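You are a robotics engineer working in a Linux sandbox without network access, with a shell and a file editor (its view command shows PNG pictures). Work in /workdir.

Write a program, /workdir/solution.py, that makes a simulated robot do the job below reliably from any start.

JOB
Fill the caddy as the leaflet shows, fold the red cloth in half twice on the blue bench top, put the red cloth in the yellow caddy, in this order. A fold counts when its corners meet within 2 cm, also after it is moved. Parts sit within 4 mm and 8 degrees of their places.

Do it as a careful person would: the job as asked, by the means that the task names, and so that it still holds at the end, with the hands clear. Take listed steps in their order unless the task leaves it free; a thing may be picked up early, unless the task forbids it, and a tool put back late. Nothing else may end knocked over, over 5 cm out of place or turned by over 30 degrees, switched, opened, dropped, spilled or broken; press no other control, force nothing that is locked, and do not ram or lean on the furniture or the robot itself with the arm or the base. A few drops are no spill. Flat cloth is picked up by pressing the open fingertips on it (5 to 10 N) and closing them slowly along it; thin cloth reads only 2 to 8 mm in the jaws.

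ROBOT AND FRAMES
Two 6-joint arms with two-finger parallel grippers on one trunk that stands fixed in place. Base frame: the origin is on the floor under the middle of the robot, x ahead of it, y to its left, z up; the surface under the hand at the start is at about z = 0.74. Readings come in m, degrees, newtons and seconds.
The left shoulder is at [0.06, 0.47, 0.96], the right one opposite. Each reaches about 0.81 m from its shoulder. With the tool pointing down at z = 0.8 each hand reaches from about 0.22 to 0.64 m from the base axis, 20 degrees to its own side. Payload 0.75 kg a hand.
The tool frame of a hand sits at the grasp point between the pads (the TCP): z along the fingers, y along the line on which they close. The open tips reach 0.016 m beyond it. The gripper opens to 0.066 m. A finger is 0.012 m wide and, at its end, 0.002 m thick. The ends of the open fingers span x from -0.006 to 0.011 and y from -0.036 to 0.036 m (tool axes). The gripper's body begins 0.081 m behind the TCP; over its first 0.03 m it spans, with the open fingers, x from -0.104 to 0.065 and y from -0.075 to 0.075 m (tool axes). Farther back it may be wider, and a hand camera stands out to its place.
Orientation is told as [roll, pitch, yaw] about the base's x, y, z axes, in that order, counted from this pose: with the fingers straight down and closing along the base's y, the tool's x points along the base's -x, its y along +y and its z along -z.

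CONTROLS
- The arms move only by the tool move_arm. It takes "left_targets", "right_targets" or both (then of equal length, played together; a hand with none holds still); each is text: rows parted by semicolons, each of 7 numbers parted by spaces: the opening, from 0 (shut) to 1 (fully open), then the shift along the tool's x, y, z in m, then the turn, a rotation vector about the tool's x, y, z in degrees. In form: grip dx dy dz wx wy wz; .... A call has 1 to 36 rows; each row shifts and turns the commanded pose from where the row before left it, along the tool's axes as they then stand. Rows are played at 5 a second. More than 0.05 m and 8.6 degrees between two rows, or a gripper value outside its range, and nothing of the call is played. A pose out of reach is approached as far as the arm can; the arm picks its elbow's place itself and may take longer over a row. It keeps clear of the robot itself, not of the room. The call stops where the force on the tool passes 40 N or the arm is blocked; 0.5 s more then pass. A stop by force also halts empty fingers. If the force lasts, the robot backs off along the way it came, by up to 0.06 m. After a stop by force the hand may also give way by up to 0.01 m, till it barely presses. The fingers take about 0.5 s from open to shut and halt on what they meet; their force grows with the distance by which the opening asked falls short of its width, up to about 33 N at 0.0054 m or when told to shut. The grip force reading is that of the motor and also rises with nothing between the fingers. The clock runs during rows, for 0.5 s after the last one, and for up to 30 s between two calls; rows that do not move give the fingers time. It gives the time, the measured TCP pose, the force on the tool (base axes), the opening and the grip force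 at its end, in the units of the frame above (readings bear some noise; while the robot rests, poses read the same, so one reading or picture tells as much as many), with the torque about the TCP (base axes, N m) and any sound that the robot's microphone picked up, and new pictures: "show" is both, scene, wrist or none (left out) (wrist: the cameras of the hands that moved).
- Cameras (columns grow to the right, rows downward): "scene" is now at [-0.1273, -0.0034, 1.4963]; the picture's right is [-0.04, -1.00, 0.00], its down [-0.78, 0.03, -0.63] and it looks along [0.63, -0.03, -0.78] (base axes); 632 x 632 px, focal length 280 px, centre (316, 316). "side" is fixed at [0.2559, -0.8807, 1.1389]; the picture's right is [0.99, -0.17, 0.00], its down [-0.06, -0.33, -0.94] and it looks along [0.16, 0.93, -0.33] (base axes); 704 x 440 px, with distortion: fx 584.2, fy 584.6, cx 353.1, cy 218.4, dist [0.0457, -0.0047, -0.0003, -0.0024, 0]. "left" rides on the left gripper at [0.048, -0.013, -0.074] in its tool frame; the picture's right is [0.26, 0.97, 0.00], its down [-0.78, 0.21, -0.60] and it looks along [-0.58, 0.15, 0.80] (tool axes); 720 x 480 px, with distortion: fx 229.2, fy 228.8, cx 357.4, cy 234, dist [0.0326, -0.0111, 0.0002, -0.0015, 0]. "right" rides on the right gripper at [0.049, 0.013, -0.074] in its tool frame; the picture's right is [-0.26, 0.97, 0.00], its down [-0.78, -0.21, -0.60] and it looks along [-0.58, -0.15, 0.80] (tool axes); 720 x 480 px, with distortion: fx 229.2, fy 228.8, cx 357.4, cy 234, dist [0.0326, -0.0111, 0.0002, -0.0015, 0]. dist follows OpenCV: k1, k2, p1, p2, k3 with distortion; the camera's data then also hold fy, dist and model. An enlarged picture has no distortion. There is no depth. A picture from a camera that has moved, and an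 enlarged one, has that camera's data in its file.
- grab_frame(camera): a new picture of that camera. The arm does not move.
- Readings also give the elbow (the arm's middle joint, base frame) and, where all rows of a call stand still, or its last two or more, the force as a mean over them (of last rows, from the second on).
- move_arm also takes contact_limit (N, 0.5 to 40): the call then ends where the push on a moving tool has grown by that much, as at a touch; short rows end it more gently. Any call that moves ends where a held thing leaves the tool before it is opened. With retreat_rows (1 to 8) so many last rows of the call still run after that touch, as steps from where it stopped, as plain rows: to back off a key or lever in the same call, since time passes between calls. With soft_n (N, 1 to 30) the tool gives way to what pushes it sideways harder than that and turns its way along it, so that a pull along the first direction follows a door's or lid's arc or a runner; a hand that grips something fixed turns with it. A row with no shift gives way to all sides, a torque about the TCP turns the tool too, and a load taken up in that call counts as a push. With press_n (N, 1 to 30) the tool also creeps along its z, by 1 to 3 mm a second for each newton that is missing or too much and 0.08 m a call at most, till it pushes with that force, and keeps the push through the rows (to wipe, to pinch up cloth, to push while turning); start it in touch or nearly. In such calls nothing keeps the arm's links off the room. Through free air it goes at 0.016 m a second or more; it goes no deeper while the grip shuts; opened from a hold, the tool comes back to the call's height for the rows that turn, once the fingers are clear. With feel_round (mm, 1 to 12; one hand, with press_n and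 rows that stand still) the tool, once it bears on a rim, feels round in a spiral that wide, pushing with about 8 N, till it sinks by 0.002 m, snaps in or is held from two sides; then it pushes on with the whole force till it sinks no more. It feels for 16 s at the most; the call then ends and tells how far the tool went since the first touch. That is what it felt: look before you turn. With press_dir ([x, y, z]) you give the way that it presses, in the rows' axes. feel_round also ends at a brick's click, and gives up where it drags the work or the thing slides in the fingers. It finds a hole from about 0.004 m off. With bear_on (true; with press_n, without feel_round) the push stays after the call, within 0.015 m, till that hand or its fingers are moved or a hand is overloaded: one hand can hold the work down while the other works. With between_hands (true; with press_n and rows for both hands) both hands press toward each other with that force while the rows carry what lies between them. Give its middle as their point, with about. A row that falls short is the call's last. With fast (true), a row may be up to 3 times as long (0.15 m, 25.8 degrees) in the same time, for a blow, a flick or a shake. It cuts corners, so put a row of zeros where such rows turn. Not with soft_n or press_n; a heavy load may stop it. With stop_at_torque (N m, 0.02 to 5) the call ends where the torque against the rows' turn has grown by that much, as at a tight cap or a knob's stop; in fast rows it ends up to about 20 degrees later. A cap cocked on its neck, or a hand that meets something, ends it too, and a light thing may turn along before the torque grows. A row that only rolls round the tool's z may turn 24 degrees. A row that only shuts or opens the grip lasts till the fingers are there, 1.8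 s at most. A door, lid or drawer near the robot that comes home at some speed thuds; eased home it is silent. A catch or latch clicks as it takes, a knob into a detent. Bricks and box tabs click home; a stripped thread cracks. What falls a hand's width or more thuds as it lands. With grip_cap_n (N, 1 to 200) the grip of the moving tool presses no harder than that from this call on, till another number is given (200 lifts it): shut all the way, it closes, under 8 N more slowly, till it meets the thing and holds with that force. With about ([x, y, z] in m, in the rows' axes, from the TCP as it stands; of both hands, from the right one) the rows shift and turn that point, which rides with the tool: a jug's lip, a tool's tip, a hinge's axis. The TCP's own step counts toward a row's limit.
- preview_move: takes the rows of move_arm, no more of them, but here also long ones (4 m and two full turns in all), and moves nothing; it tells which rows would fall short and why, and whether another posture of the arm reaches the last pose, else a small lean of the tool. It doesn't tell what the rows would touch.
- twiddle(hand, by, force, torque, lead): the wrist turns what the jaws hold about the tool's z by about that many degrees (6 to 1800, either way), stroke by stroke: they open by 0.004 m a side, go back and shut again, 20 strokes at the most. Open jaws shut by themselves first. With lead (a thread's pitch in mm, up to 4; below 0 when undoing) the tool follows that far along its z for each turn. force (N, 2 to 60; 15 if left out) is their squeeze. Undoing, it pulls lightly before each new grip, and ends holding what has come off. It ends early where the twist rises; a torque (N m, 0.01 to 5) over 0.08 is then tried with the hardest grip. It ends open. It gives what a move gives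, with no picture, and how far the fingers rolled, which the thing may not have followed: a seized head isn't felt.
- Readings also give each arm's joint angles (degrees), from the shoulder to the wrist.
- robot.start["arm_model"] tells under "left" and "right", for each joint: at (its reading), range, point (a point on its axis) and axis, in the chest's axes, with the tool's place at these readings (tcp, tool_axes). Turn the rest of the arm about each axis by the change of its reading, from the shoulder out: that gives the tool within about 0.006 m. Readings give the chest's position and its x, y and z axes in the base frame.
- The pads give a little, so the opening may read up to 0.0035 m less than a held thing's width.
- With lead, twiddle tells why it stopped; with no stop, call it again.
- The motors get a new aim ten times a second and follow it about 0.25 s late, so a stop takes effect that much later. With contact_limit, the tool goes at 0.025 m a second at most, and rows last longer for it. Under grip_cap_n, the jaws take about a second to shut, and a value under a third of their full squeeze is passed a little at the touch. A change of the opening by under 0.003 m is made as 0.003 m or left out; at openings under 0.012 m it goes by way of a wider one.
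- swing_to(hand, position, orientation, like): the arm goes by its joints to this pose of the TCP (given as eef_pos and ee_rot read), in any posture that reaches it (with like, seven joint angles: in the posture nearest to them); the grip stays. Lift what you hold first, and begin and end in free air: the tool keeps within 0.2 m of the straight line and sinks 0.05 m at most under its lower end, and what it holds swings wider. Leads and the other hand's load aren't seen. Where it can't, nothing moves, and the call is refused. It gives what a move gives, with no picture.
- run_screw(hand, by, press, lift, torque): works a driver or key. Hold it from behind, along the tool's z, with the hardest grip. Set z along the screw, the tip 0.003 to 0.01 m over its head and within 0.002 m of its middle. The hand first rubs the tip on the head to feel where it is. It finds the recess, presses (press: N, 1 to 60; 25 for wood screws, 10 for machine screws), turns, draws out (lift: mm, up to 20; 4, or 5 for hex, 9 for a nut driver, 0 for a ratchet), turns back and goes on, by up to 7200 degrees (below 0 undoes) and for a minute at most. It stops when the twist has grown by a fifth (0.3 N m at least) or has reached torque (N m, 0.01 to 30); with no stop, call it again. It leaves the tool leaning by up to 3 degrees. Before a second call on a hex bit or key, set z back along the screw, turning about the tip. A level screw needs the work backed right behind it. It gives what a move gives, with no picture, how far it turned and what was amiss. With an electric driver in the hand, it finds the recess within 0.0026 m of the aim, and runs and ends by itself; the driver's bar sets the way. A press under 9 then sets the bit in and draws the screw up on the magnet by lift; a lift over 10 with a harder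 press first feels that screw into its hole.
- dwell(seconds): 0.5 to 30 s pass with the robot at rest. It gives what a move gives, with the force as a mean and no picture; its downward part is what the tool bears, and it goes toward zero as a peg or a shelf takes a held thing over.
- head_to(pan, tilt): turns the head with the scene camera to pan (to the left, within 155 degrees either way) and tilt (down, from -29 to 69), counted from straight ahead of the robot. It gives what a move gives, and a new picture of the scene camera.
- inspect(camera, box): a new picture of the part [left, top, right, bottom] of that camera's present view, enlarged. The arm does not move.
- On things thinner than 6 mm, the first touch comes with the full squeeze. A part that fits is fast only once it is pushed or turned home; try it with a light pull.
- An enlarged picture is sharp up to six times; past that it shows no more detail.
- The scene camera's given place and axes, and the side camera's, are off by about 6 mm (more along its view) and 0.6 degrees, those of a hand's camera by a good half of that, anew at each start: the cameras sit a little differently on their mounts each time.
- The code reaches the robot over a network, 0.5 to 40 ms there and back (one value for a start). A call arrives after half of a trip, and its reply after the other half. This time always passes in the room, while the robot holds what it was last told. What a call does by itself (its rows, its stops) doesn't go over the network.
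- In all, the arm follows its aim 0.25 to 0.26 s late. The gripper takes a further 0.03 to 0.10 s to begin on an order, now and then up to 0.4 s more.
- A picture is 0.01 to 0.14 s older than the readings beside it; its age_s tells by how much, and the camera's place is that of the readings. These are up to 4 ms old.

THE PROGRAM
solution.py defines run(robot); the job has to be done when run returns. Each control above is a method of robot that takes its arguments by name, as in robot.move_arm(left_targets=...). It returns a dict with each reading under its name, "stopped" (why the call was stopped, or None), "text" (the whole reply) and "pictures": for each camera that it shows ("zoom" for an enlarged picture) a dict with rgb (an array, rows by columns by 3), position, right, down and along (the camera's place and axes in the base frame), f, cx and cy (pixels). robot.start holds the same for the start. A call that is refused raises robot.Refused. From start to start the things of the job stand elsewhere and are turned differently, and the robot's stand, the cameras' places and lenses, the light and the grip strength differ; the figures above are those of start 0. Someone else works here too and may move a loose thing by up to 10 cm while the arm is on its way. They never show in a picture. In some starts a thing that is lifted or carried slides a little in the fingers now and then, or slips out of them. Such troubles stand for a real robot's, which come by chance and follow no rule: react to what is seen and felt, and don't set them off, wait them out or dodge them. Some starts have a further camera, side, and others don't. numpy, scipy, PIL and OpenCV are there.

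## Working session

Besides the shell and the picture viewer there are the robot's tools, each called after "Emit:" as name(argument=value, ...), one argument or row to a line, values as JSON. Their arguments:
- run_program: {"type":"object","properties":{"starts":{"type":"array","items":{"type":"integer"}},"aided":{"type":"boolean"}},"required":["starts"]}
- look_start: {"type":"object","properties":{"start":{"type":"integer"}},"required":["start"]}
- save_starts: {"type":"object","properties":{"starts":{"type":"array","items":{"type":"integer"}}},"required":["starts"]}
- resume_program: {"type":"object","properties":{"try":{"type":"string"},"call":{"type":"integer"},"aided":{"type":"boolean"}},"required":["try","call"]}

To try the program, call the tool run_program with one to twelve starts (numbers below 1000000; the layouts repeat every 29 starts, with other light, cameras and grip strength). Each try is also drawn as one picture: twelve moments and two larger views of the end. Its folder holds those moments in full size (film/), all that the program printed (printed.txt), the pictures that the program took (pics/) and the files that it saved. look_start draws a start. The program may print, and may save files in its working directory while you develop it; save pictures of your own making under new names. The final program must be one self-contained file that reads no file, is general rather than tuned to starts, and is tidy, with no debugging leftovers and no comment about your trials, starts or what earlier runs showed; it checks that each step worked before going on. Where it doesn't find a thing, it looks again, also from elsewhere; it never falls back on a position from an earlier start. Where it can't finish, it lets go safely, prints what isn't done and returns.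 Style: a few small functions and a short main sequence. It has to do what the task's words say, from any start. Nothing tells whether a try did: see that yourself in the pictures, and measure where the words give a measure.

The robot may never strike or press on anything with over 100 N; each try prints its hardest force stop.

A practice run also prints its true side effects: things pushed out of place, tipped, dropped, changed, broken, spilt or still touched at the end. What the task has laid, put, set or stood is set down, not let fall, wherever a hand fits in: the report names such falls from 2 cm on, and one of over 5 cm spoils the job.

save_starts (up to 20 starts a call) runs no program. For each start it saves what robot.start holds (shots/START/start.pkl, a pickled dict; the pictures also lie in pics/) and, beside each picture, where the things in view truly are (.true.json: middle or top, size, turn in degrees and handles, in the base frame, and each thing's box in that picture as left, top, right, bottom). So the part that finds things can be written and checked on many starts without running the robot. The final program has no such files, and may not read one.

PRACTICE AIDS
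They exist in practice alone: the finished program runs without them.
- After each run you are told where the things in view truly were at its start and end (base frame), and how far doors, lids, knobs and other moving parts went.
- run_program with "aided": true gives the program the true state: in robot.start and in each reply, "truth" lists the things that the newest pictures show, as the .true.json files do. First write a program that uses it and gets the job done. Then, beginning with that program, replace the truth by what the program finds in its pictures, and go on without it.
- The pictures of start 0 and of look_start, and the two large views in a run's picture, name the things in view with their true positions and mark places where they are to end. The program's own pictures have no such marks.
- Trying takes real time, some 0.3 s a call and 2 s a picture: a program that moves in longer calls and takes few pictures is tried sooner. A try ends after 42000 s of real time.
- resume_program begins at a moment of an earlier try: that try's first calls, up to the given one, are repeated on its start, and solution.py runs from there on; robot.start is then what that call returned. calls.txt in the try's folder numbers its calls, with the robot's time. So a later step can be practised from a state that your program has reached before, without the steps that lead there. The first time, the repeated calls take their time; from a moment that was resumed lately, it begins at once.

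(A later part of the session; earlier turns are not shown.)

```bash
cd /workdir && cat src/f_fold.py
```

```text
# ---------------------------------------------------------------- handling the cloth

EX, EY = np.eye(3)[:2]
CREASE = 0.023                      # how much cloth stands above the fingertips in a pinch
CLEARANCE = 0.0105                  # between the bench's edge and fingertips that grip what hangs over it


def box_round(points, margin):
    return list(itertools.product(*zip(np.min(points, 0) - margin, np.max(points, 0) + margin)))


def see_cloth(cell):
    """The cloth in an enlarged scene picture, with the arms aside."""
    cell.clear()
    view = cell.scene(box_round(Cloth(cell.turn_head(20)).outline, 0.04))
    cloth_truth(cell,'see',Cloth(view)) #DEV
    return Cloth(view)


def hover(arm, pose, cloth):
    """Go over a pose on the cloth, and measure the hand's place on the cloth's outline."""
    arm.swing(arm.eased(shifted(pose, UP * 0.13)))
    arm.jaws(1)
    view = arm.look()
    eye, information, met = cloth.fit(view)
    print('sight',arm.side,met.sum(),len(met),(gap(arm.eye(),eye)*U).round(1),cloth.shows(view)) #DEV
    if met.sum() >= 25 and norm(gap(view.pose, eye)[:3]) < 0.025:
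        arm.doubt[[12, 13], [12, 13]] += 0.003 ** 2
        arm.learn_eye(eye, information)
    elif not cloth.shows(view):
        raise Trouble("the cloth isn't where it was")


def align(arm, pose, cloth, point, *ways):
    """Look closely at the cloth's sides that lie these ways from a point on it, with the hand turned as in
    the pose, and correct the arm's place by them."""
    rims = np.array([cloth.rim(point, way) for way in ways])
    over = arm.eased(frame(pose[:3, :3], rims.mean(0) + UP * 0.06) @ frame(origin=(-0.035, 0, 0)) @ inv(TIP))
    arm.swing(arm.eased(shifted(over, UP * 0.07)))
    arm.jaws(0)
    arm.move(over)
    seen = Cloth(arm.look(box_round(rims, np.array([0.04, 0.04, 0]))))
    shift = sum(rim - seen.rim(rim - way * 0.022, way) for rim, way in zip(rims, ways))
    print('align',mm(shift)) #DEV
    if norm(shift) > 0.02:
        raise Trouble("the cloth isn't where it was")
    arm.errors = arm.errors + np.r_[np.zeros(12), shift, 0]
    arm.jaws(1)


def rise(arm):
    """Take the push off the bench and go up."""
    arm.cell.play({arm: [(shifted(arm.aim, UP * lift), arm.grip) for lift in (0.02, 0.04)]})
    arm.move(arm.eased(shifted(arm.hand(), UP * 0.1)))


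def slide(arm, cloth, start, *goals):
    """Press the open fingertips on the cloth and slide it along the bench."""
    hover(arm, start, cloth)
    arm.press(start, 4)
    arm.move(*goals, step=0.015, press_n=7)
    say(arm,'slid',goals[-1]) #DEV
    rise(arm)


def clench(cell, arms):
    """Shut the fingers on cloth; where they halt with a weak grip, shut them anew."""
    cell.play({arm: [(arm.aim, 0)] for arm in arms}, grip_cap_n=200)
    for slack in (0.03, 0.05, 0.015, 0.08):
        weak = [arm for arm in arms if arm.reading("gripper_force") < 14]
        if weak:
            print('FIRM',[(a.reading('finger_gap'),a.reading('gripper_force')) for a in weak]) #DEV
            cell.play({arm: [(arm.aim, arm.reading("finger_gap") / 0.066 + slack), (arm.aim, 0)] for arm in weak})


def slip_out(arm, way):
    """Let go of cloth that lies on the lower finger: that one stays, then slides out along a way."""
    across = arm.hand()[:3, 1] * np.sign(arm.hand()[2, 1])
    arm.cell.play({arm: [(shifted(arm.aim, across * 0.033 * x), x) for x in (0.2, 0.3, 0.4)]})
    hand = arm.hand()
    arm.move(*(arm.eased(shifted(hand, way * out + UP * up)) for out, up in ((0.035, 0.004), (0.055, 0.03), (0.06, 0.12))),
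             step=0.015)


# ---------------------------------------------------------------- the first fold

def pinch_pose(arm, point, yaw, most):
    """The pose for a pinch that leans no more than the arm needs; None if that is more than `most` degrees."""
    poses = (tip_pose(point, yaw, tilt) for tilt in rad(np.arange(6, most, 2)))
    return next((pose for pose in poses if arm.stretch(pose) < 0.572), None)


def right_limit(cell):
    """The y to which the cloth is brought for the right hand, which has to stay clear of the filled caddy."""
    tall = max(seat(cell.caddy, part)[1, 3] for part in PARTS)
    return max(0.0, caddy_corners(cell.caddy)[:, 1].max() + 0.04, tall + 0.13)


def fold_place(cell, cloth):
    """Where the middle of the cloth is to lie, so that both hands reach it."""
    return np.array([np.clip(cloth.middle[0] - 0.02, 0.395, 0.41), right_limit(cell) + cloth.width / 2, BENCH + 0.001])


def draw_near(cell, cloth):
    """Slide the flat cloth by its right edge to where the right hand reaches it."""
    start = cloth.rim(cloth.middle, -cloth.leftward) + cloth.leftward * 0.03 - UP * 0.001
    goal = fold_place(cell, cloth) - EY * (cloth.width / 2 - 0.03)
    slide(cell.left, cloth, tip_pose(start, heading(-cloth.leftward)), tip_pose(goal, -np.pi / 2))


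def middle_poses(cell, cloth, most):
    """For each hand, its pose for a pinch at its end of the cloth's middle line; None if out of reach."""
    poses = {}
    for arm, near, far, side in ((cell.left, 0, 3, 1), (cell.right, 1, 2, -1)):
        outward, farward = cloth.leftward * side, unit(cloth.corners[far] - cloth.corners[near])
        point = cloth.corners[[near, far]].mean(0) - outward * 0.036
        point = (cloth.rim(point, farward) + cloth.rim(point, -farward)) / 2 - farward * side * 0.001
        poses[arm] = pinch_pose(arm, cloth.rim(point, outward) - outward * 0.01 - UP * 0.001, heading(-outward), most)
    return poses


def nip(cell, poses):
    """Press the open fingertips on the cloth and close them slowly along it."""
    light = {}
    for arm, pose in poses.items():
        arm.jaws(0.85, grip_cap_n=200)
        light[arm] = arm.press(pose, 8)
    A=ab(cell,poses) #DEV
    cell.play({arm: [(shifted(arm.aim, -UP * 0.0002 * (i % 2)), x) for i, x in enumerate(np.linspace(0.785, 0.18, 10))]
               for arm in poses})
    cell.play({arm: [(light[arm], 0.18), (shifted(light[arm], UP * 0.0005), 0.18)] for arm in poses})
    clench(cell, poses)
    pinch_note(cell,poses,A) #DEV


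def pinched_evenly(cell, cloth, depth):
    """Whether both hands hold cloth, and have drawn the near corners in by no more than a finger's travel."""
    view = cell.scene(box_round(cloth.outline, 0.04))
    drawn = [(cloth.corner(near, view) - cloth.corners[3 - near]) @ cloth.ahead + depth for near in (0, 1)]
    print('drawn',mm(drawn)) #DEV
    return max(drawn) < 0.028 and min(arm.reading("finger_gap") for arm in cell.arms) >= 0.0017


def smooth(cell, depth):
    """Undo the pinch: the fingers open along the cloth, and a ridge that is left is drawn out by the far half."""
    cell.play({arm: [(shifted(arm.loaded(arm.aim, -UP * 6), UP * 0.0002 * (i % 2)), x)
                     for i, x in enumerate(np.linspace(0, 1, 12))] for arm in cell.arms})
    for arm in cell.arms:
        rise(arm)
    cloth = see_cloth(cell)
    ridge = depth - cloth.sides.min()
    if ridge > 0.012:
        point = cloth.middle + cloth.ahead * 0.075 + cloth.leftward * 0.06 * np.sign(cloth.sides[1] - cloth.sides[0])
        arm, way = min(cell.arms, key=lambda arm: norm(point - arm.shoulder)), cloth.ahead * (ridge + 0.012)
        goal = arm.eased(tip_pose(point + way, heading(way)))
        slide(arm, cloth, shifted(goal, -way), goal)


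def lay_in_half(cell, cloth, poses):
    """Lift the cloth by its middle line, so that it hangs in two halves, and draw it over the bench toward the robot."""
    left, right = ((pose @ TIP)[:3, 3] for pose in poses.values())
    start = frame(turn(UP * heading(np.cross(left - right, UP))), (left + right) / 2)
    half = cloth.depth / 2
    hang, goal = half - CREASE, frame(origin=fold_place(cell, cloth) - EX * (half / 2 - CREASE))
    top, rolls = shifted(goal, EX * 0.2), {cell.left: rad(30), cell.right: rad(45)}

    def go(*stops):
        cell.move({arm: [arm.eased(line @ nudge([x, 0, z, 0, -rolls[arm] * roll, 0]) @ inv(start) @ poses[arm])
                         for line, x, z, roll in stops] for arm in poses}, step=0.02)

    go((start, 0, 0.02, 0), (start, 0, half / 2, 0), (blend(start, top, 0.1), 0, half, 0.1),
       *((blend(start, top, share), 0, half + 0.02, share) for share in (0.25, 0.5, 0.75, 1)))
    lnote(cell,'hang') #DEV
    go(*((goal, x, hang * height, roll) for x, height, roll in
         ((0.2, 1.08, 1), (0.165, 0.94, 1), (0.125, 0.82, 0.8), (0.088, 0.63, 0.65), (0.054, 0.41, 0.5),
          (0.024, 0.2, 0.4), (0, 0.063, 0.33))))
    lnote(cell,'down') #DEV
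    cell.play({arm: [(arm.aim, 0.25), (arm.aim, 0.45)] for arm in poses})
    go((goal, -0.04, 0.012, 0.33), (goal, -0.045, 0.04, 0.33), (goal, -0.04, 0.13, 0.33))


def first_fold(cell, depth):
    """Fold the far half of the cloth, which is that deep, on the near half."""
    most = 23
    for _ in range(8):
        cloth = see_cloth(cell)
        poses = middle_poses(cell, cloth, most)
        if any(pose is None for pose in poses.values()):
            draw_near(cell, cloth)
            most += 10
            continue
        for arm, pose in poses.items():
            hover(arm, pose, cloth)
        cell.cloth=cloth #DEV
        nip(cell, poses)
        if pinched_evenly(cell, cloth, depth):
            return lay_in_half(cell, cloth, poses)
        smooth(cell, depth)
    raise Trouble("the fingers don't get hold of the cloth's middle")


# ---------------------------------------------------------------- gripping the cloth at the bench's edge

# Where and how the left hand grips: its x on the bench's edge and its yaw and roll; how far the cloth hangs over; the
# left and right corner of its open side, and how far ahead of that side the grip is; from where the lower finger comes in;
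# the least thickness of all the layers.
EdgeGrip = collections.namedtuple("EdgeGrip", "x yaw roll overhang corners inset outward least")
END_GRIP = EdgeGrip(0.39, 0, rad(-38), 0.034, (3, 2), -0.06, (0, 0.033, 0), 0.0018)
CORNER_GRIP = EdgeGrip(0.375, rad(45), rad(-57), 0.038, (0, 1), 0.028, (-0.052, 0.019, 0), 0.003)


class Brink:
    """The bench's left edge, over which the folded cloth is slid so that a finger gets under it."""

    def __init__(self, cell, grip):
        """Measure the cloth while it lies flat; find the edge, and feel for it with the hand turned as it will grip."""
        self.cell, self.arm, self.grip, cloth = cell, cell.left, grip, see_cloth(cell)
        self.axes = tip_pose(np.zeros(3), grip.yaw, 0, grip.roll)[:3, :3]
        left, right = map(cloth.corner, grip.corners)
        self.length = norm(left - right)
        self.offset = inv(self.anchor(cloth)) @ on_bench(left, heading(left - right) - np.pi / 2)
        xs, start = np.arange(grip.x - 0.06, grip.x + 0.1, 0.004), cloth.outline[:, 1].max()
        ys = find_brink(cell.scene(), xs, np.arange(start - 0.06, 1.1, 0.001)) + np.arange(-0.03, 0.03, 0.001)
        self.y = find_brink(cell.scene([(xs[0], ys[0], BENCH), (xs[-1], ys[-1], BENCH)]), xs, ys)
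        print('brink',round(self.y,4)) #DEV
        self.errors = self.feel()

    def anchor(self, cloth):
        """What hangs over droops, so the cloth's place is measured at its right corner."""
        return cloth.side_frame(self.grip.corners[1], self.length - 0.05)

    def feel(self):
        """Touch the bench's top and its side with shut fingers. Gives the arm's errors there."""
        arm, x = self.arm, self.grip.x
        top, side = (frame(self.axes, point - way * (np.abs(way @ self.axes[:, :2]) @ [0.006, 0.002])) @ inv(TIP)
                     for way, point in ((-UP, (x, self.y - 0.025, BENCH)), (-EY, (x, self.y, BENCH - 0.012))))
        arm.swing(arm.eased(shifted(top, UP * 0.1)))
        arm.jaws(0)
        arm.doubt[[13, 14], [13, 14]] += 0.005 ** 2
        self.cell.play({arm: [(arm.press(top, 4), 0)]})
        arm.move(shifted(top, UP * 0.02), shifted(side, EY * 0.021 + UP * 0.032), step=0.02)
        try:
            arm.move(shifted(side, EY * 0.021), step=0.01)
        except Trouble:
            arm.errors[13] -= 0.012     # the fingers have come down on the top
            raise
        self.cell.play({arm: [(shifted(arm.press(side, 2, -EY), EY * 0.012), 0)]})
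        say(arm,'off',shifted(side,EY*.012)) #DEV
        arm.move(arm.eased(shifted(side, EY * 0.012 + UP * 0.12)), step=0.02)
        arm.jaws(1)
        return arm.errors

    def slide_out(self):
        """Slide the cloth till its left side hangs over. Gives the cloth and a frame at its left corner."""
        goal = on_bench((self.grip.x - self.grip.inset, self.y + self.grip.overhang))
        for slack in np.linspace(1, 1.5, 5):
            cloth = see_cloth(self.cell)
            corner = self.anchor(cloth) @ self.offset
            print('edge',(gap(goal,corner)*U).round(1)[[0,1,5]],round(self.length,3)); inF(self.cell,'edge',corner) #DEV
            miss = gap(corner, goal)[[0, 1, 5]]
            if np.all(np.abs(miss) / (0.02, 0.004, rad(4)) < slack):
                return cloth, corner
            touch = tip_pose((apply(inv(corner), cloth.middle)[0], -self.grip.overhang - 0.03, 0.003), -np.pi / 2)
            slide(self.arm, cloth, corner @ touch, shifted(goal @ touch, EY * 0.0025 * np.sign(miss[1])))
        raise Trouble("the cloth doesn't slide to the bench's edge")

    def tab(self, corner):
        """How much of the overhanging cloth comes between the fingers."""
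        return apply(corner, EX * self.grip.inset)[1] - self.y - CLEARANCE

    def take(self, cloth, corner):
        """Grip all the overhanging layers from above and below. The lower finger rises as the jaws close,
        and keeps off the bench while it could catch under its top."""
        arm, inset, outward = self.arm, self.grip.inset, corner[:3, :3] @ self.grip.outward
        shut = corner @ frame(self.axes, (inset, -self.tab(corner), 0)) @ inv(TIP)

        def opened(back, height, opening):
            lower = outward * back + UP * height + EY * np.interp(height, (-0.028, -0.02), (0.0045, 0))
            return shifted(shut, lower + shut[:3, 1] * np.sign(shut[2, 1]) * opening / 2)

        arm.errors, under = self.errors, 0.015 - 0.066 * abs(shut[2, 1])
        align(arm, shut, cloth, apply(corner, (inset, -self.grip.overhang - 0.025, 0.002)), -corner[:3, 0] * np.sign(inset))
        arm.move(arm.eased(opened(1, 0.03, 0.066)), arm.eased(opened(1, under, 0.066)), step=0.02)
        try:
            arm.move(opened(0, under, 0.066), step=0.015)
            arm.settle(opened(0, under, 0.066), 0.002, 2)
            say(arm,'under',opened(0, under, 0.066)) #DEV
            stages = np.linspace((under, 0.066), (0.002, 0.016), 9)[1:]
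            self.cell.play({arm: list(zip(arm.aims([opened(0, *stage) for stage in stages]), stages[:, 1] / 0.066))})
            clench(self.cell, [arm])
            say(arm,'shut',opened(0,.002,.016)); inF(self.cell,'shut',corner,1); intool(arm) #DEV
            if arm.reading("finger_gap") < self.grip.least:
                raise Trouble("the fingers haven't got all the layers of the cloth")
        except Trouble:
            arm.grip = 1
            arm.move(opened(0, under, 0.066), *(arm.eased(opened(1, height, 0.066)) for height in (under, 0.03)), step=0.015)
            raise


# ---------------------------------------------------------------- the second fold

def second_fold(cell, brink):
    """Take the left end of the once folded cloth by its faces and lay it over on the right end."""
    arm, inset, length, (cloth, strip) = cell.left, brink.grip.inset, brink.length, brink.slide_out()
    radius = length / 2 - brink.tab(strip)

    def over(across, height, roll, drift=np.zeros(3)):
        point = (inset, -length / 2 - across * radius, height * radius)
        return arm.eased(shifted(strip @ tip_pose(point, 0, 0, rad(roll)), drift))

    def moved():
        return cloth.corner(1, cell.scene(box_round(cloth.corners[1:2], 0.05))) - cloth.corner(1)

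    align(arm, over(1, 0, 45), cloth, apply(strip, (-0.035, 0.035 - length, 0.002)), strip[:3, 0], -strip[:3, 1])
    landing = arm.errors
    arm.move(shifted(arm.hand(), UP * 0.07))
    brink.take(cloth, strip)
    drawn_in = moved() * [-1, 1, 0]     # by the closing fingers
    arm.move(over(-0.97, 0.08, -38), over(-0.88, 0.22, -38), over(-0.6, 0.42, -20), over(-0.3, 0.48, 5), over(0, 0.48, 30), step=0.02)
    print('switch',(gap(arm.hand(),arm.hand(None,landing))*U).round(1)) #DEV
    arm.errors = landing
    arm.move(over(0.3, 0.44, 45), over(0.55, 0.38, 45), over(0.75, 0.3, 45), step=0.02)
    drift = moved() + drawn_in + strip[:3, :3] @ [0.003, 0.0045, 0]
    print('drift',mm(drawn_in),mm(drift),round(length,3)); inF(cell,'mid',strip) #DEV
    arm.move(over(0.96, 0.16, 45, drift), over(1, 0.09, 45, drift), step=0.015)
    arm.settle(over(1, 0.09, 45, drift), 0.002, 2)
    say(arm,'laid',over(1,.09,45,drift)); inF(cell,'laid',strip,1) #DEV
    slip_out(arm, -strip[:3, 1])
    arm.park(); inF(cell,'fold2',strip,1) #DEV


# ---------------------------------------------------------------- putting the cloth in the caddy

def turn_cloth(cell):
    """Turn the twice folded cloth round on the spot, so that its open corner becomes the near left one."""
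    cloth = see_cloth(cell)
    middle = cloth.middle + UP * 0.003
    slide(cell.left, cloth, tip_pose(middle, heading(cloth.leftward)),
          *(tip_pose((0.42, *middle[1:]), yaw) for yaw in (0, -np.pi / 2)))


def lay_in(cell, brink, errors):
    """Lift the folded cloth by its open corner, let it hang, and lay it out in the bay, where the arm has these errors."""
    arm, (cloth, packet) = cell.left, brink.slide_out()
    size = np.array([cloth.depth, -brink.length, 0])
    brink.take(cloth, packet)
    held = inv(packet) @ arm.hand() @ TIP
    way, length = unit((size - held[:3, 3]) * [1, 1, 0]), norm((size - held[:3, 3])[:2]) - 0.008

    def over(corner, onward, height, lean=-29):
        axes = turn(np.cross(way, UP) * rad(lean)) @ held[:3, :3]
        return arm.eased(corner @ frame(axes, held[:3, 3] * [1, 1, 0] + (way * onward + UP * height) * length) @ inv(TIP))

    arm.move(*(over(packet, *stop) for stop in ((0, 0.05, 0), (0.085, 0.25, -5), (0.25, 0.55, -13), (0.47, 0.8, -20),
                                                 (0.68, 0.97, -26), (0.76, 1.2))), step=0.02)
    cloth_truth(cell,'hang',pic=True); intool(arm) #DEV
    overview(cell)
    arm.errors = errors
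    place = cell.caddy @ frame(origin=BAY + (0.009, -0.006, 0) - size / 2)
    if V.get('bench'): place=on_bench((.45,.12))@frame(origin=-size/2) #DEV
    arm.move(shifted(over(packet, 0.76, 1.55), -EY * 0.1), over(place, 0.3, 1.55), over(place, 0.8, 1.45),
             over(place, 0.82, 1.1))
    cloth_truth(cell,'over',pic=True,F=place) #DEV
    arm.move(*(over(place, onward, height) for onward, height in
               ((0.8, 0.98), (0.72, 0.9), (0.55, 0.72), (0.33, 0.5), (0.13, 0.27), (0, 0.07))), step=0.015)
    say(arm,'laid',over(place,0,.07)); cloth_truth(cell,'laid',pic=True,F=place) #DEV
    slip_out(arm, -place[:3, :3] @ way)
    arm.park(); cloth_truth(cell,'in',pic=True,F=place) #DEV
```

```bash
cd /workdir && cat src/c_arm.py src/e_haul.py
```

```text
# ---------------------------------------------------------------- the arms

JOINTS = [0, 1, 3, 4, 5, 6]
STRETCH = 0.588                     # the wrist's greatest working distance from the shoulder
STIFFNESS = np.array([43, 150, 130, 10, 37, 10])   # of the joints, N m per radian
WRIST = 0.2                         # from the wrist to the TCP


class Arm:
    """One arm. It learns how the true hand differs from the readings and makes up for friction."""

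    def __init__(self, cell, side):
        self.cell, self.side = cell, side
        model, chest = cell.reply["arm_model"][side], np.array(cell.reply["chest position"])
        self.pivots = np.array(model["point"])[JOINTS] + chest
        self.axes = unit(np.array(model["axis"])[JOINTS])
        self.zero = rad(model["at"])[JOINTS]
        self.limits = rad(model["range"])[JOINTS]
        self.rest = frame(Rotation.from_matrix(np.transpose(model["tool_axes"])).as_matrix(), model["tcp"] + chest)
        self.shoulder = self.pivots[1]
        self.aim = self.read()
        self.mount = inv(self.aim) @ cell.lenses[side].told
        # Errors: six joint offsets, the camera's mount, and the arm's place in the scene camera's frame.
        self.errors = np.zeros(16)
        self.doubt = np.diag(np.square([0.01, 0.012, 0.02, 0.04, 0.03, 0.04, *MOUNT_SPREAD, 0.011, 0.011, 0.002, 0.01]))
        self.leaning = np.zeros(6)  # the way each joint moved last
        self.stopped = False
        self.grip = 1.0
        self.held = None            # the pose of a held part in the tool's frame

    def reading(self, name):
        return self.cell.reply[f"{self.side}_{name}"]

    def read(self):
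        axes = Rotation.from_euler("xyz", self.reading("ee_rot"), degrees=True).as_matrix()
        return frame(axes @ DOWN, self.reading("eef_pos"))

    def chain(self, angles):
        """The tool's pose at these joint angles, and its Jacobian."""
        pose, pivots, axes = np.eye(4), [], []
        for pivot, axis, spin in zip(self.pivots, self.axes, turn(self.axes * (angles - self.zero)[:, None])):
            pivots.append(apply(pose, pivot))
            axes.append(pose[:3, :3] @ axis)
            pose = pose @ frame(spin, pivot - spin @ pivot)
        pose = pose @ self.rest
        return pose, np.c_[np.cross(axes, pose[:3, 3] - pivots), axes].T

    def solve(self, goal, angles):
        """Joint angles near the given ones that reach the goal, or come within a centimetre of it."""
        for damping in np.repeat([1e-6, 1e-3], 30):
            pose, jacobian = self.chain(angles)
            miss = gap(pose, goal)
            if norm(miss) < 2e-5:
                return angles
            step = np.linalg.solve(jacobian.T @ jacobian + damping * np.eye(6), jacobian.T @ miss)
            angles = angles + step * min(1, 0.3 / norm(step))
        if norm(miss) > 0.01:
            raise Trouble(f"the {self.side} hand can't reach {goal[:3, 3].round(2)}")
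        return angles

    def angles(self):
        return self.solve(self.read(), rad(self.reading("joint angles"))[JOINTS])

    def stand(self, errors):
        return frame(turn(UP * errors[15]), errors[12:15] + self.shoulder) @ frame(origin=-self.shoulder)

    def hand(self, angles=None, errors=None):
        """The true pose of the tool."""
        errors = self.errors if errors is None else errors
        return self.stand(errors) @ self.chain((self.angles() if angles is None else angles) + errors[:6])[0]

    def tip(self):
        return (self.hand() @ TIP)[:3, 3]

    def eye(self, angles=None, errors=None):
        """The true pose of the hand's camera."""
        return self.hand(angles, errors) @ self.mount @ nudge((self.errors if errors is None else errors)[6:12])

    def motors(self, goal, near):
        """The joint readings at which the tool truly is at the goal."""
        return self.solve(inv(self.stand(self.errors)) @ goal, near + self.errors[:6]) - self.errors[:6]

    def learn(self, mismatch, noise):
        """Update the errors so that a measurement's mismatch shrinks (a Kalman step)."""
        miss, slope = slopes(mismatch, self.errors)
        gain = self.doubt @ slope.T @ inv(slope @ self.doubt @ slope.T + noise)
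        self.errors = self.errors - gain @ miss
        self.doubt = self.doubt - gain @ slope @ self.doubt + np.diag([1e-6] * 6 + [0] * 10)

    def learn_eye(self, eye, information):
        angles = self.angles()
        self.learn(lambda errors: twist(inv(eye) @ self.eye(angles, errors)),
                   inv(information + np.eye(6)) + np.diag(np.repeat([0.0008, 0.0025], 3) ** 2))

    def lag(self, angles, leaning):
        """How far the joints rest from their aims, by weight and by friction."""
        lever = norm(self.chain(angles)[0][:2, 3] - self.shoulder[:2]) - 0.05 * abs(np.sin(angles[[1, 2, 4]].sum()))
        sag = np.array([0, 2.8 * lever, 0.35, 0, 0, 0])
        return rad(sag - leaning * np.array([0.13, 0.15 + 1.8 * lever, 0.55, 0.2, 0.3, 0.25]))

    def bearing(self, point):
        return heading(point - self.shoulder)

    def stretch(self, pose):
        return norm(pose[:3, 3] - WRIST * pose[:3, 2] - self.shoulder)

    def reaches(self, pose):
        return self.stretch(pose) <= STRETCH

    def bend(self, pose):
        """The sine of the angle by which the tool points below the forearm; near 0 the wrist would spin."""
        wrist = pose[:3, 3] - WRIST * pose[:3, 2] - self.shoulder
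        slope = np.arcsin(wrist[2] / norm(wrist)) - np.arccos(min(norm(wrist) / 0.6, 1))
        return unit(wrist[:2]) @ pose[:2, 2] * np.sin(slope) - pose[2, 2] * np.cos(slope)

    def least_tilt(self, point):
        """The least lean from straight down with which the tool reaches a point (inf: it can't)."""
        return next((tilt for tilt in rad(np.arange(0, 71, 2))
                     if self.reaches(tool_pose(point, self.bearing(point), tilt))), np.inf)

    def raised(self, pose, height):
        """A pose lifted by some height, and drawn toward the shoulder as far as the arm needs."""
        pose = shifted(pose, UP * height)
        while not self.reaches(pose):
            pose = shifted(pose, -0.005 * along(self.bearing(pose[:3, 3])))
        return pose

    def eased(self, pose):
        """A pose leaned about its fingertips as far as the arm needs to reach it."""
        axis = unit(np.cross(pose[:3, 2], pose[:3, 3] - self.shoulder))
        for angle in rad(np.arange(70)):
            if self.reaches(leaned(pose, axis * angle)):
                return leaned(pose, axis * angle)
        raise Trouble(f"the {self.side} hand can't reach {pose[:3, 3].round(2)}")

    def aims(self, path):
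        """The poses to command so that the tool truly follows a path."""
        angles = self.angles()
        bias = 0 if self.stopped else angles - self.solve(self.aim, angles) - self.lag(angles, self.leaning)
        aims = []
        for pose in path:
            ahead = self.motors(pose, angles)
            self.leaning = np.where(np.abs(ahead - angles) > rad(0.04), np.sign(ahead - angles), self.leaning)
            angles = ahead
            aims.append(self.chain(angles - self.lag(angles, self.leaning) - bias)[0])
        return aims

    def move(self, *goals, **options):
        return self.cell.move({self: goals}, **options)

    def settle(self, goal, within=0.002, tries=4):
        for _ in range(tries):
            if norm(gap(self.hand(), goal) * np.repeat([1, 0.1], 3)) < within:
                break
            self.move(goal)

    def jaws(self, *openings, **options):
        """Work the fingers, one row for each opening, while the tool stays."""
        return self.cell.play({self: [(self.aim, opening) for opening in openings]}, **options)

    def loaded(self, aim, force):
        """The aim with which the soft joints push by a further force."""
        angles = self.solve(aim, self.angles())
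        return self.chain(angles + force @ self.chain(angles)[1][:3] / STIFFNESS)[0]

    def press(self, pose, newtons, way=-UP):
        """Bear on the bench with the fingertips of a pose, learning where it is. Gives the aim without the push."""
        for _ in range(5):
            self.settle(shifted(pose, -way * 0.012), 0.003)
            self.move(pose, step=0.004)
            light = self.aim
            self.touched=self.hand() #DEV
            self.cell.play({self: [(self.loaded(light, way * newtons * share), self.grip) for share in (0.4, 0.7, 1, 1)]})
            angles, miss = self.angles(), (self.hand() - pose) @ TIP
            print('felt',way[1:],mm(miss[:3,3]),self.reading('force')) #DEV
            self.learn(lambda errors: way @ ((self.hand(angles, errors) - pose) @ TIP)[:3, 3:], [[0.001 ** 2]])
            if abs(way @ miss[:3, 3]) < 0.0025:
                return light
            self.cell.play({self: [(light, self.grip)]})
        raise Trouble(f"the {self.side} hand doesn't find the bench")

    def creep(self, point, shift):
        """Shift a point of the tool by a few millimetres, without reversing the shoulder or elbow.
        Gives the shift that is due."""
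        angles = self.angles()
        pose, jacobian = self.chain(angles + self.errors[:6])
        lever = jacobian[:3] + np.cross(jacobian[3:].T, pose[:3, :3] @ point).T
        step = np.linalg.solve(jacobian, [0, 0, shift[2], 0, 0, 0])
        onward = np.where(np.isin(range(6), (1, 2)) & (step * self.leaning < 0), 0, step)
        if 0.4 * shift[2] ** 2 < lever[2] @ onward * shift[2] < 2 * shift[2] ** 2:
            step = onward
        sideways = lever[:2, [0, 4]]
        step[[0, 4]] += np.linalg.solve(sideways.T @ sideways + 0.005 * np.eye(2), sideways.T @ (shift - lever @ step)[:2])
        before, self.leaning = self.leaning, np.where(np.abs(step) > rad(0.03), np.sign(step), self.leaning)
        slack = 0.8 * (self.lag(angles, before) - self.lag(angles, self.leaning))
        self.cell.play({self: [(self.chain(self.solve(self.aim, angles) + step + slack)[0], self.grip)]})
        return lever @ step

    def posture(self, goal):
        """The joint readings for a pose, with the elbow up and all joints within their ranges."""
        side = 1 if self.side == "left" else -1
        bearing = self.bearing(goal[:3, 3])
        spin = (bearing - heading(goal[:3, 1]) + 1.5 * np.pi) % (2 * np.pi) - np.pi
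        angles = self.motors(goal, np.array([-side * bearing, 0.4, 1.3, 0, 1.2, -side * spin]))
        if np.any(np.abs(angles - self.limits.mean(1)) > np.diff(self.limits)[:, 0] / 2 - rad(4)):
            raise Trouble(f"the {self.side} arm has no posture for {goal[:3, 3].round(2)}")
        return angles

    def swing(self, goal):
        """Go through free air to a pose, by the joints; this also tells the arm's aim anew."""
        angles = self.posture(goal)
        self.leaning = np.sign(angles - self.angles())
        aim = self.chain(angles - self.lag(angles, self.leaning))[0]
        euler = Rotation.from_matrix(aim[:3, :3] @ DOWN).as_euler("xyz", degrees=True)
        try:
            self.cell.call("swing_to", hand=self.side, position=aim[:3, 3].tolist(), orientation=euler.tolist(),
                           like=np.insert(np.degrees(angles), 2, 0).tolist())
            self.aim, self.stopped = aim, False
        except self.cell.robot.Refused:
            self.carry(goal)

    def carry(self, goal):
        """Go gently to a pose by the joints, never below the lower end."""
        start, end = self.angles(), self.posture(goal)
        count = int(np.abs(end - start).max() / rad(5)) + 2
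        path = [self.hand(angles) for angles in np.linspace(start, end, count)]
        low = min(path[0][2, 3], goal[2, 3])
        self.move(*(shifted(pose, UP * max(0, low - pose[2, 3])) for pose in path[1:]))

    def park(self):
        side = 1 if self.side == "left" else -1
        aside = tool_pose((0.27, 0.62 * side, 1.08), rad(35 * side))
        if norm(gap(self.hand(), aside)[:3]) > 0.05:
            self.swing(aside)

    def look(self, points=None):
        """A picture of the hand's camera, enlarged on the points if any are given."""
        view = self.cell.picture(self.side, self.eye(), points)
        view.pose = self.eye()
        return view

    def sight_fingers(self):
        """Learn how the camera sits, from the open fingers in its picture. Tells whether they were seen clearly."""
        x, information, met = fit_fingers(self.look(), self.mount)
        print('fingers',self.side,met.mean().round(2),(x*U).round(1)) #DEV
        if met.mean() > 0.7:
            self.learn(lambda errors: errors[6:12] - x, inv(information + np.eye(6)) + np.diag(np.square(MOUNT_SPREAD / 6)))
        return met.mean() > 0.7

    def sight(self, fit, least, within, points=None):
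        """Measure the camera's pose on the caddy; learn from it if enough edges are met and the pose is near enough."""
        view = self.look(points)
        eye, information, met = fit(view, self.cell.caddy)
        print('calib',self.side,met.sum(),(gap(view.pose,eye)*U).round(1)) #DEV
        if met.sum() >= least and norm(gap(view.pose, eye)[:3]) < within:
            self.learn_eye(eye, information)


def short_rows(rows):
    """Each arm's list of (pose, opening), with long steps cut into those that a call allows."""
    short, aims = {arm: [] for arm in rows}, [arm.aim for arm in rows]
    for row in zip(*rows.values()):
        steps = [gap(aim, pose) for aim, (pose, _) in zip(aims, row)]
        parts = 1 + int(max(max(norm(step[:3]) / 0.049, norm(step[3:]) / rad(8.4)) for step in steps))
        for arm, aim, (pose, opening) in zip(rows, aims, row):
            short[arm] += [(blend(aim, pose, (i + 1) / parts), opening) for i in range(parts)]
        aims = [pose for pose, _ in row]
    return short


def row_text(aim, rows):
    steps = [twist(inv(a) @ b) * np.repeat([1, 180 / np.pi], 3) for a, b in itertools.pairwise([aim, *(pose for pose, _ in rows)])]
    return ";".join(" ".join(f"{value:.5f}" for value in [opening, *step]) for step, (_, opening) in zip(steps, rows))


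class Cell:
    """The robot and what it knows of the bench."""

    def __init__(self, robot):
        self.robot, self.reply = robot, robot.start
        self.lenses = {name: View(picture) for name, picture in robot.start["pictures"].items()}
        self.left, self.right = self.arms = [Arm(self, side) for side in ("left", "right")]
        self.scene_error = np.eye(4)
        self.caddy = None           # its pose

    def call(self, control, **arguments):
        reply = getattr(self.robot, control)(**arguments)
        if "left_eef_pos" in reply:
            self.reply = reply
        return reply

    def picture(self, camera, pose, points):
        if points is None:
            return View(self.call("grab_frame", camera=camera)["pictures"][camera])
        self.lenses[camera].pose = pose
        return View(self.call("inspect", camera=camera, box=self.lenses[camera].box(points))["pictures"]["zoom"])

    def scene(self, points=None):
        """A picture of the scene camera, enlarged on the points if any are given."""
        view = self.picture("scene", self.scene_error @ self.lenses["scene"].told, points)
        view.pose = self.scene_error @ view.told
        return view

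    def clear(self):
        """Take the empty hands out of the scene camera's view."""
        for arm in self.arms:
            if arm.grip > 0:
                arm.park()

    def turn_head(self, pan):
        """Turn the scene camera, which keeps the error of its mount. Gives its picture."""
        before, view = self.lenses["scene"].told, View(self.call("head_to", pan=pan, tilt=50)["pictures"]["scene"])
        self.scene_error = view.told @ inv(before) @ self.scene_error @ before @ inv(view.told)
        self.lenses["scene"], view.pose = view, self.scene_error @ view.told
        return view

    def play(self, rows, **options):
        """Command each arm's list of (pose, opening). Cloth that gathers in the fingers can end a call
        as if it had left them; then the rest is played anew."""
        for _ in range(20):
            rows = short_rows(rows)
            count = min(36, *map(len, rows.values()))
            reply = self.call("move_arm", **options,
                              **{f"{arm.side}_targets": row_text(arm.aim, rows[arm][:count]) for arm in rows})
            stop = reply["stopped"]
            for arm in rows:
                aim, arm.grip = rows[arm][count - 1]
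                arm.aim, arm.stopped = arm.read() if stop else aim, bool(stop)
            if stop and ("left the tool" not in stop or any(arm.held is not None for arm in rows)):
                raise Trouble(stop)
            done = min(int(re.search(r"\d+", stop)[0]), count) - 1 if stop else count
            rows = {arm: todo[done:] for arm, todo in rows.items()}
            if not all(rows.values()):
                return
        raise Trouble("the cloth keeps slipping")

    def move(self, goals, step=0.035, **options):
        """Take arms together along straight lines through their lists of true poses."""
        paths, starts = {arm: [] for arm in goals}, [arm.hand() for arm in goals]
        for ends in zip(*goals.values()):
            steps = [gap(a, b) for a, b in zip(starts, ends)]
            parts = 1 + int(max(max(norm(s[:3]) / step, norm(s[3:]) / rad(7)) for s in steps))
            for arm, a, b in zip(goals, starts, ends):
                paths[arm] += [blend(a, b, (i + 1) / parts) for i in range(parts)]
            starts = ends
        return self.play({arm: [(aim, arm.grip) for aim in arm.aims(path)] for arm, path in paths.items()}, **options)


def caddy_corners(caddy, margin=0.0):
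    return apply(caddy, list(itertools.product((-0.13 - margin, 0.13 + margin), (-0.124 - margin, 0.124 + margin), (0, RIM))))


def survey(cell):
    """Find the caddy, and level the scene camera on it."""
    cell.clear()
    for pan in (0, -20, 20):
        with contextlib.suppress(Trouble):
            seen = find_caddy(cell.scene(caddy_corners(spot_caddy(cell.turn_head(pan)), 0.05)))
            cell.caddy = on_bench(seen[:3, 3], heading(seen[:, 0]))
            cell.scene_error = cell.caddy @ inv(seen) @ cell.scene_error
            return
    raise Trouble("the caddy isn't seen")


def calibrate(arm):
    """Look at the fingers, and at the caddy from several postures, to learn the arm's errors."""
    middle, mount_known = arm.cell.caddy[:3, 3], False
    bearing, distance = arm.bearing(middle), min(norm((middle - arm.shoulder)[:2]), 0.68)
    arm.jaws(1)
    for height, back, swerve, spin, margin in ((0.28, 0.1, 0, 0, 0.08), (0.2, 0.06, 0.12, -50, 0.05),
                                               (0.2, 0.06, -0.12, 50, 0.04), (0.24, 0.2, 0, 0, 0.04)):
        point = on_bench(arm.shoulder + along(bearing + swerve) * (distance - back))[:3, 3] + UP * height
        tilt = max(min(np.arctan2(norm((middle - point)[:2]), height) - rad(25), rad(36)), arm.least_tilt(point))
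        arm.swing(tool_pose(point, heading(middle - point), tilt) @ frame(turn(UP * rad(spin))))
        mount_known = mount_known or arm.sight_fingers()
        arm.sight(search_caddy, 140, 0.06, caddy_corners(arm.cell.caddy, margin))
# ---------------------------------------------------------------- sliding the caddy

BERTH = on_bench((0.4, -0.16))      # where the left hand reaches the caddy's bay, clear of the parts
PIVOT = frame(origin=(0.06, 0, 0))  # the filled caddy turns most readily about this point
WALL_GRIPS = np.array([             # in the caddy's frame; none leans over the parts
    tip_pose((x, y, 0.013 + 0.008 * np.sin(tilt)), yaw, tilt)
    for xs, ys, yaws, tilts in [([-0.128], (-0.08, 0, 0.06), (90, -90), (0, 15, 30)),
                                ((-0.085, -0.04), (-0.122, 0.122), [0], (0, 15, 30)),
                                ([-0.04], (-0.122, 0.122), [180], [0]), ([-0.08], (-0.122, 0.122), [180], (0, 15))]
    for x, y, yaw, tilt in itertools.product(xs, ys, rad(yaws), rad(tilts))])


def find_clutter(cell):
    """Points of the bench that something other than the filled caddy covers."""
    view = overview(cell)
    covered = np.float32(colours(view) != "bench")
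    own = [caddy_corners(cell.caddy, 0.008), *(corners_round(part, seat(cell.caddy, part), 0.005) for part in PARTS)]
    for points in own:
        cv2.fillConvexPoly(covered, cv2.convexHull(view.pixel(points).astype(np.int32)), 0)
    points = np.array(list(itertools.product(np.arange(0.18, 0.76, 0.01), np.arange(-0.8, 0.3, 0.01), [BENCH])))
    return points[sample(cv2.blur(covered, (5, 5)), view.pixel(points)[None])[0] > 0.6]


def routes(start, goal):
    """Ways for the caddy, as poses a short step apart: its pivot goes by a third place, and it turns on the way."""
    (first, last), yaw = ((pose @ PIVOT)[:2, 3] for pose in (start, goal)), heading(start[:, 0])
    spin = heading((inv(start) @ goal)[:, 0])
    places = [first, last, *itertools.product((0.42, 0.46, 0.5), (min(first[1], last[1]) - 0.04, (first[1] + last[1]) / 2))]
    spins = [spin] if abs(spin) < rad(140) else [spin, spin - 2 * np.pi * np.sign(spin)]
    for spin, via, share in itertools.product(spins, places, (0, 0.5, 1)):
        stops, steps = np.array([[*first, yaw], [*via, yaw + spin * share], [*last, yaw + spin]]), []
        for a, b in itertools.pairwise(stops):
            steps += list(np.linspace(a, b, int(np.ceil(norm((b - a) / [0.02, 0.02, rad(7)]))), endpoint=False))
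        yield np.array([on_bench(step, step[2]) @ inv(PIVOT) for step in steps + [stops[-1]]])


def grip_costs(arm, route):
    """For each step of a route and each wall grip: how hard it wrings the fingers; inf where the arm can't follow."""
    hands = route[:, None] @ WALL_GRIPS
    points, wrists = hands[..., :3, 3], hands[..., :3, 3] - WRIST * hands[..., :3, 2]
    stretch, outward = norm(wrists - arm.shoulder, axis=-1), unit((wrists - arm.shoulder)[..., :2])
    lean, spin = ((hands[..., :2, 2] * outward).sum(-1), np.cross(hands[..., :3, 1], UP)[..., :2])
    fine = ((0.22 + 0.5 * lean < stretch) & (stretch < 0.575) & ((spin * outward).sum(-1) > np.cos(rad(150)))
            & (np.minimum(points, (points + wrists) / 2)[..., 0] > 0.29))
    weights = apply_each(route, np.array([[[0.04, 0, 0]]]))[0, :, 0]
    shifts, turns = np.diff(weights, axis=0), np.diff(np.unwrap([heading(pose[:, 0]) for pose in route]))
    lengths = np.hypot(norm(shifts, axis=1), 0.1 * turns)[:, None]
    torques = 0.1 ** 2 * turns[:, None] + np.cross(weights[1:, None] - points[1:], shifts[:, None])[..., 2]
    return np.where(fine[1:] & fine[:-1], lengths * (1 + np.abs(lean[1:]) + (torques / lengths / 0.08) ** 4), np.inf)


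def plan_haul(arm, route, clutter):
    """The cost of a route with its best grips, the first of these, and the part of the route that it serves."""
    totals, lasts = np.zeros(len(WALL_GRIPS)), np.zeros(len(WALL_GRIPS), int)
    for costs in grip_costs(arm, route)[::-1]:
        change = totals > totals.min() + 0.5
        totals, lasts = costs + np.where(change, totals.min() + 0.5, totals), np.where(change, 1, lasts + 1)
    swept = (np.abs(apply_each(inv(route), clutter[None])[0, ..., :2]) < 0.145).all(-1).any(0)
    return totals.min() + 0.05 * swept.sum(), WALL_GRIPS[totals.argmin()], route[:lasts[totals.argmin()] + 1]


def haul(cell, goal, within):
    """Slide the caddy by its wall, till its corners are within about that distance of their places in a pose."""
    arm, clutter = cell.right, find_clutter(cell)
    for slack in np.linspace(0, 0.014, 8):
        if norm(gap(cell.caddy, goal) * np.repeat([1, 0.11], 3)) < within + slack:
            return
        cost, grip, route = min((plan_haul(arm, route, clutter) for route in routes(cell.caddy, goal)), key=lambda plan: plan[0])
        print('haul',round(cost,2),len(route),grip[:3,3],np.degrees([heading(grip[:,1])-np.pi/2,np.arccos(-grip[2,2])]).round(),route[-1][:2,3],round(np.degrees(heading(route[-1][:,0])))) #DEV
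        if cost == np.inf:
            break
        try:
            slide_by_wall(arm, route @ grip)
        except Trouble as trouble:
            print(f"{trouble}; trying again")
        arm.jaws(0.2, 0.3)
        arm.move(arm.raised(arm.hand(), 0.04), arm.raised(arm.hand(), 0.15), step=0.02)
        survey(cell)
        caddy_truth(cell,route[-1]) #DEV
    raise Trouble("the caddy doesn't slide to its place")


def slide_by_wall(arm, hands):
    """Pinch the caddy's wall with the first of these poses and go slowly through the others, bearing some weight.
    The caddy lags in its turn, which wrings the fingers apart; the hand makes up for that at the end."""
    arm.swing(arm.raised(hands[0], 0.16))
    arm.jaws(0.3)
    arm.sight(fit_caddy, 40, 0.025)
    arm.move(arm.raised(hands[0], 0.04))
    arm.settle(arm.raised(hands[0], 0.025), 0.003)
    arm.move(hands[0], step=0.008)
    arm.jaws(0.22, 0.16, 0.1, 0, 0, grip_cap_n=200)
    say(arm,'wall',hands[0]) #DEV
    wall = arm.reading("finger_gap")
    if not 0.002 < wall < 0.009:
        raise Trouble("the fingers missed the caddy's wall")
    arm.move(*(shifted(blend(a, b, share), UP * 0.004) for a, b in itertools.pairwise(hands) for share in (1 / 3, 2 / 3, 1)))
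    say(arm,'hauled',hands[-1]) #DEV
    lag = np.sign(gap(arm.hand(), hands[-1])[5]) * min((arm.reading("finger_gap") - wall) / 0.014, rad(15))
    if abs(lag) > rad(3):
        arm.move(*(arm.eased(leaned(shifted(hands[-1], UP * 0.004), UP * lag * share)) for share in np.linspace(0.2, 1, 5)))
        say(arm,f'led {np.degrees(lag):.0f}',hands[-1]) #DEV
```

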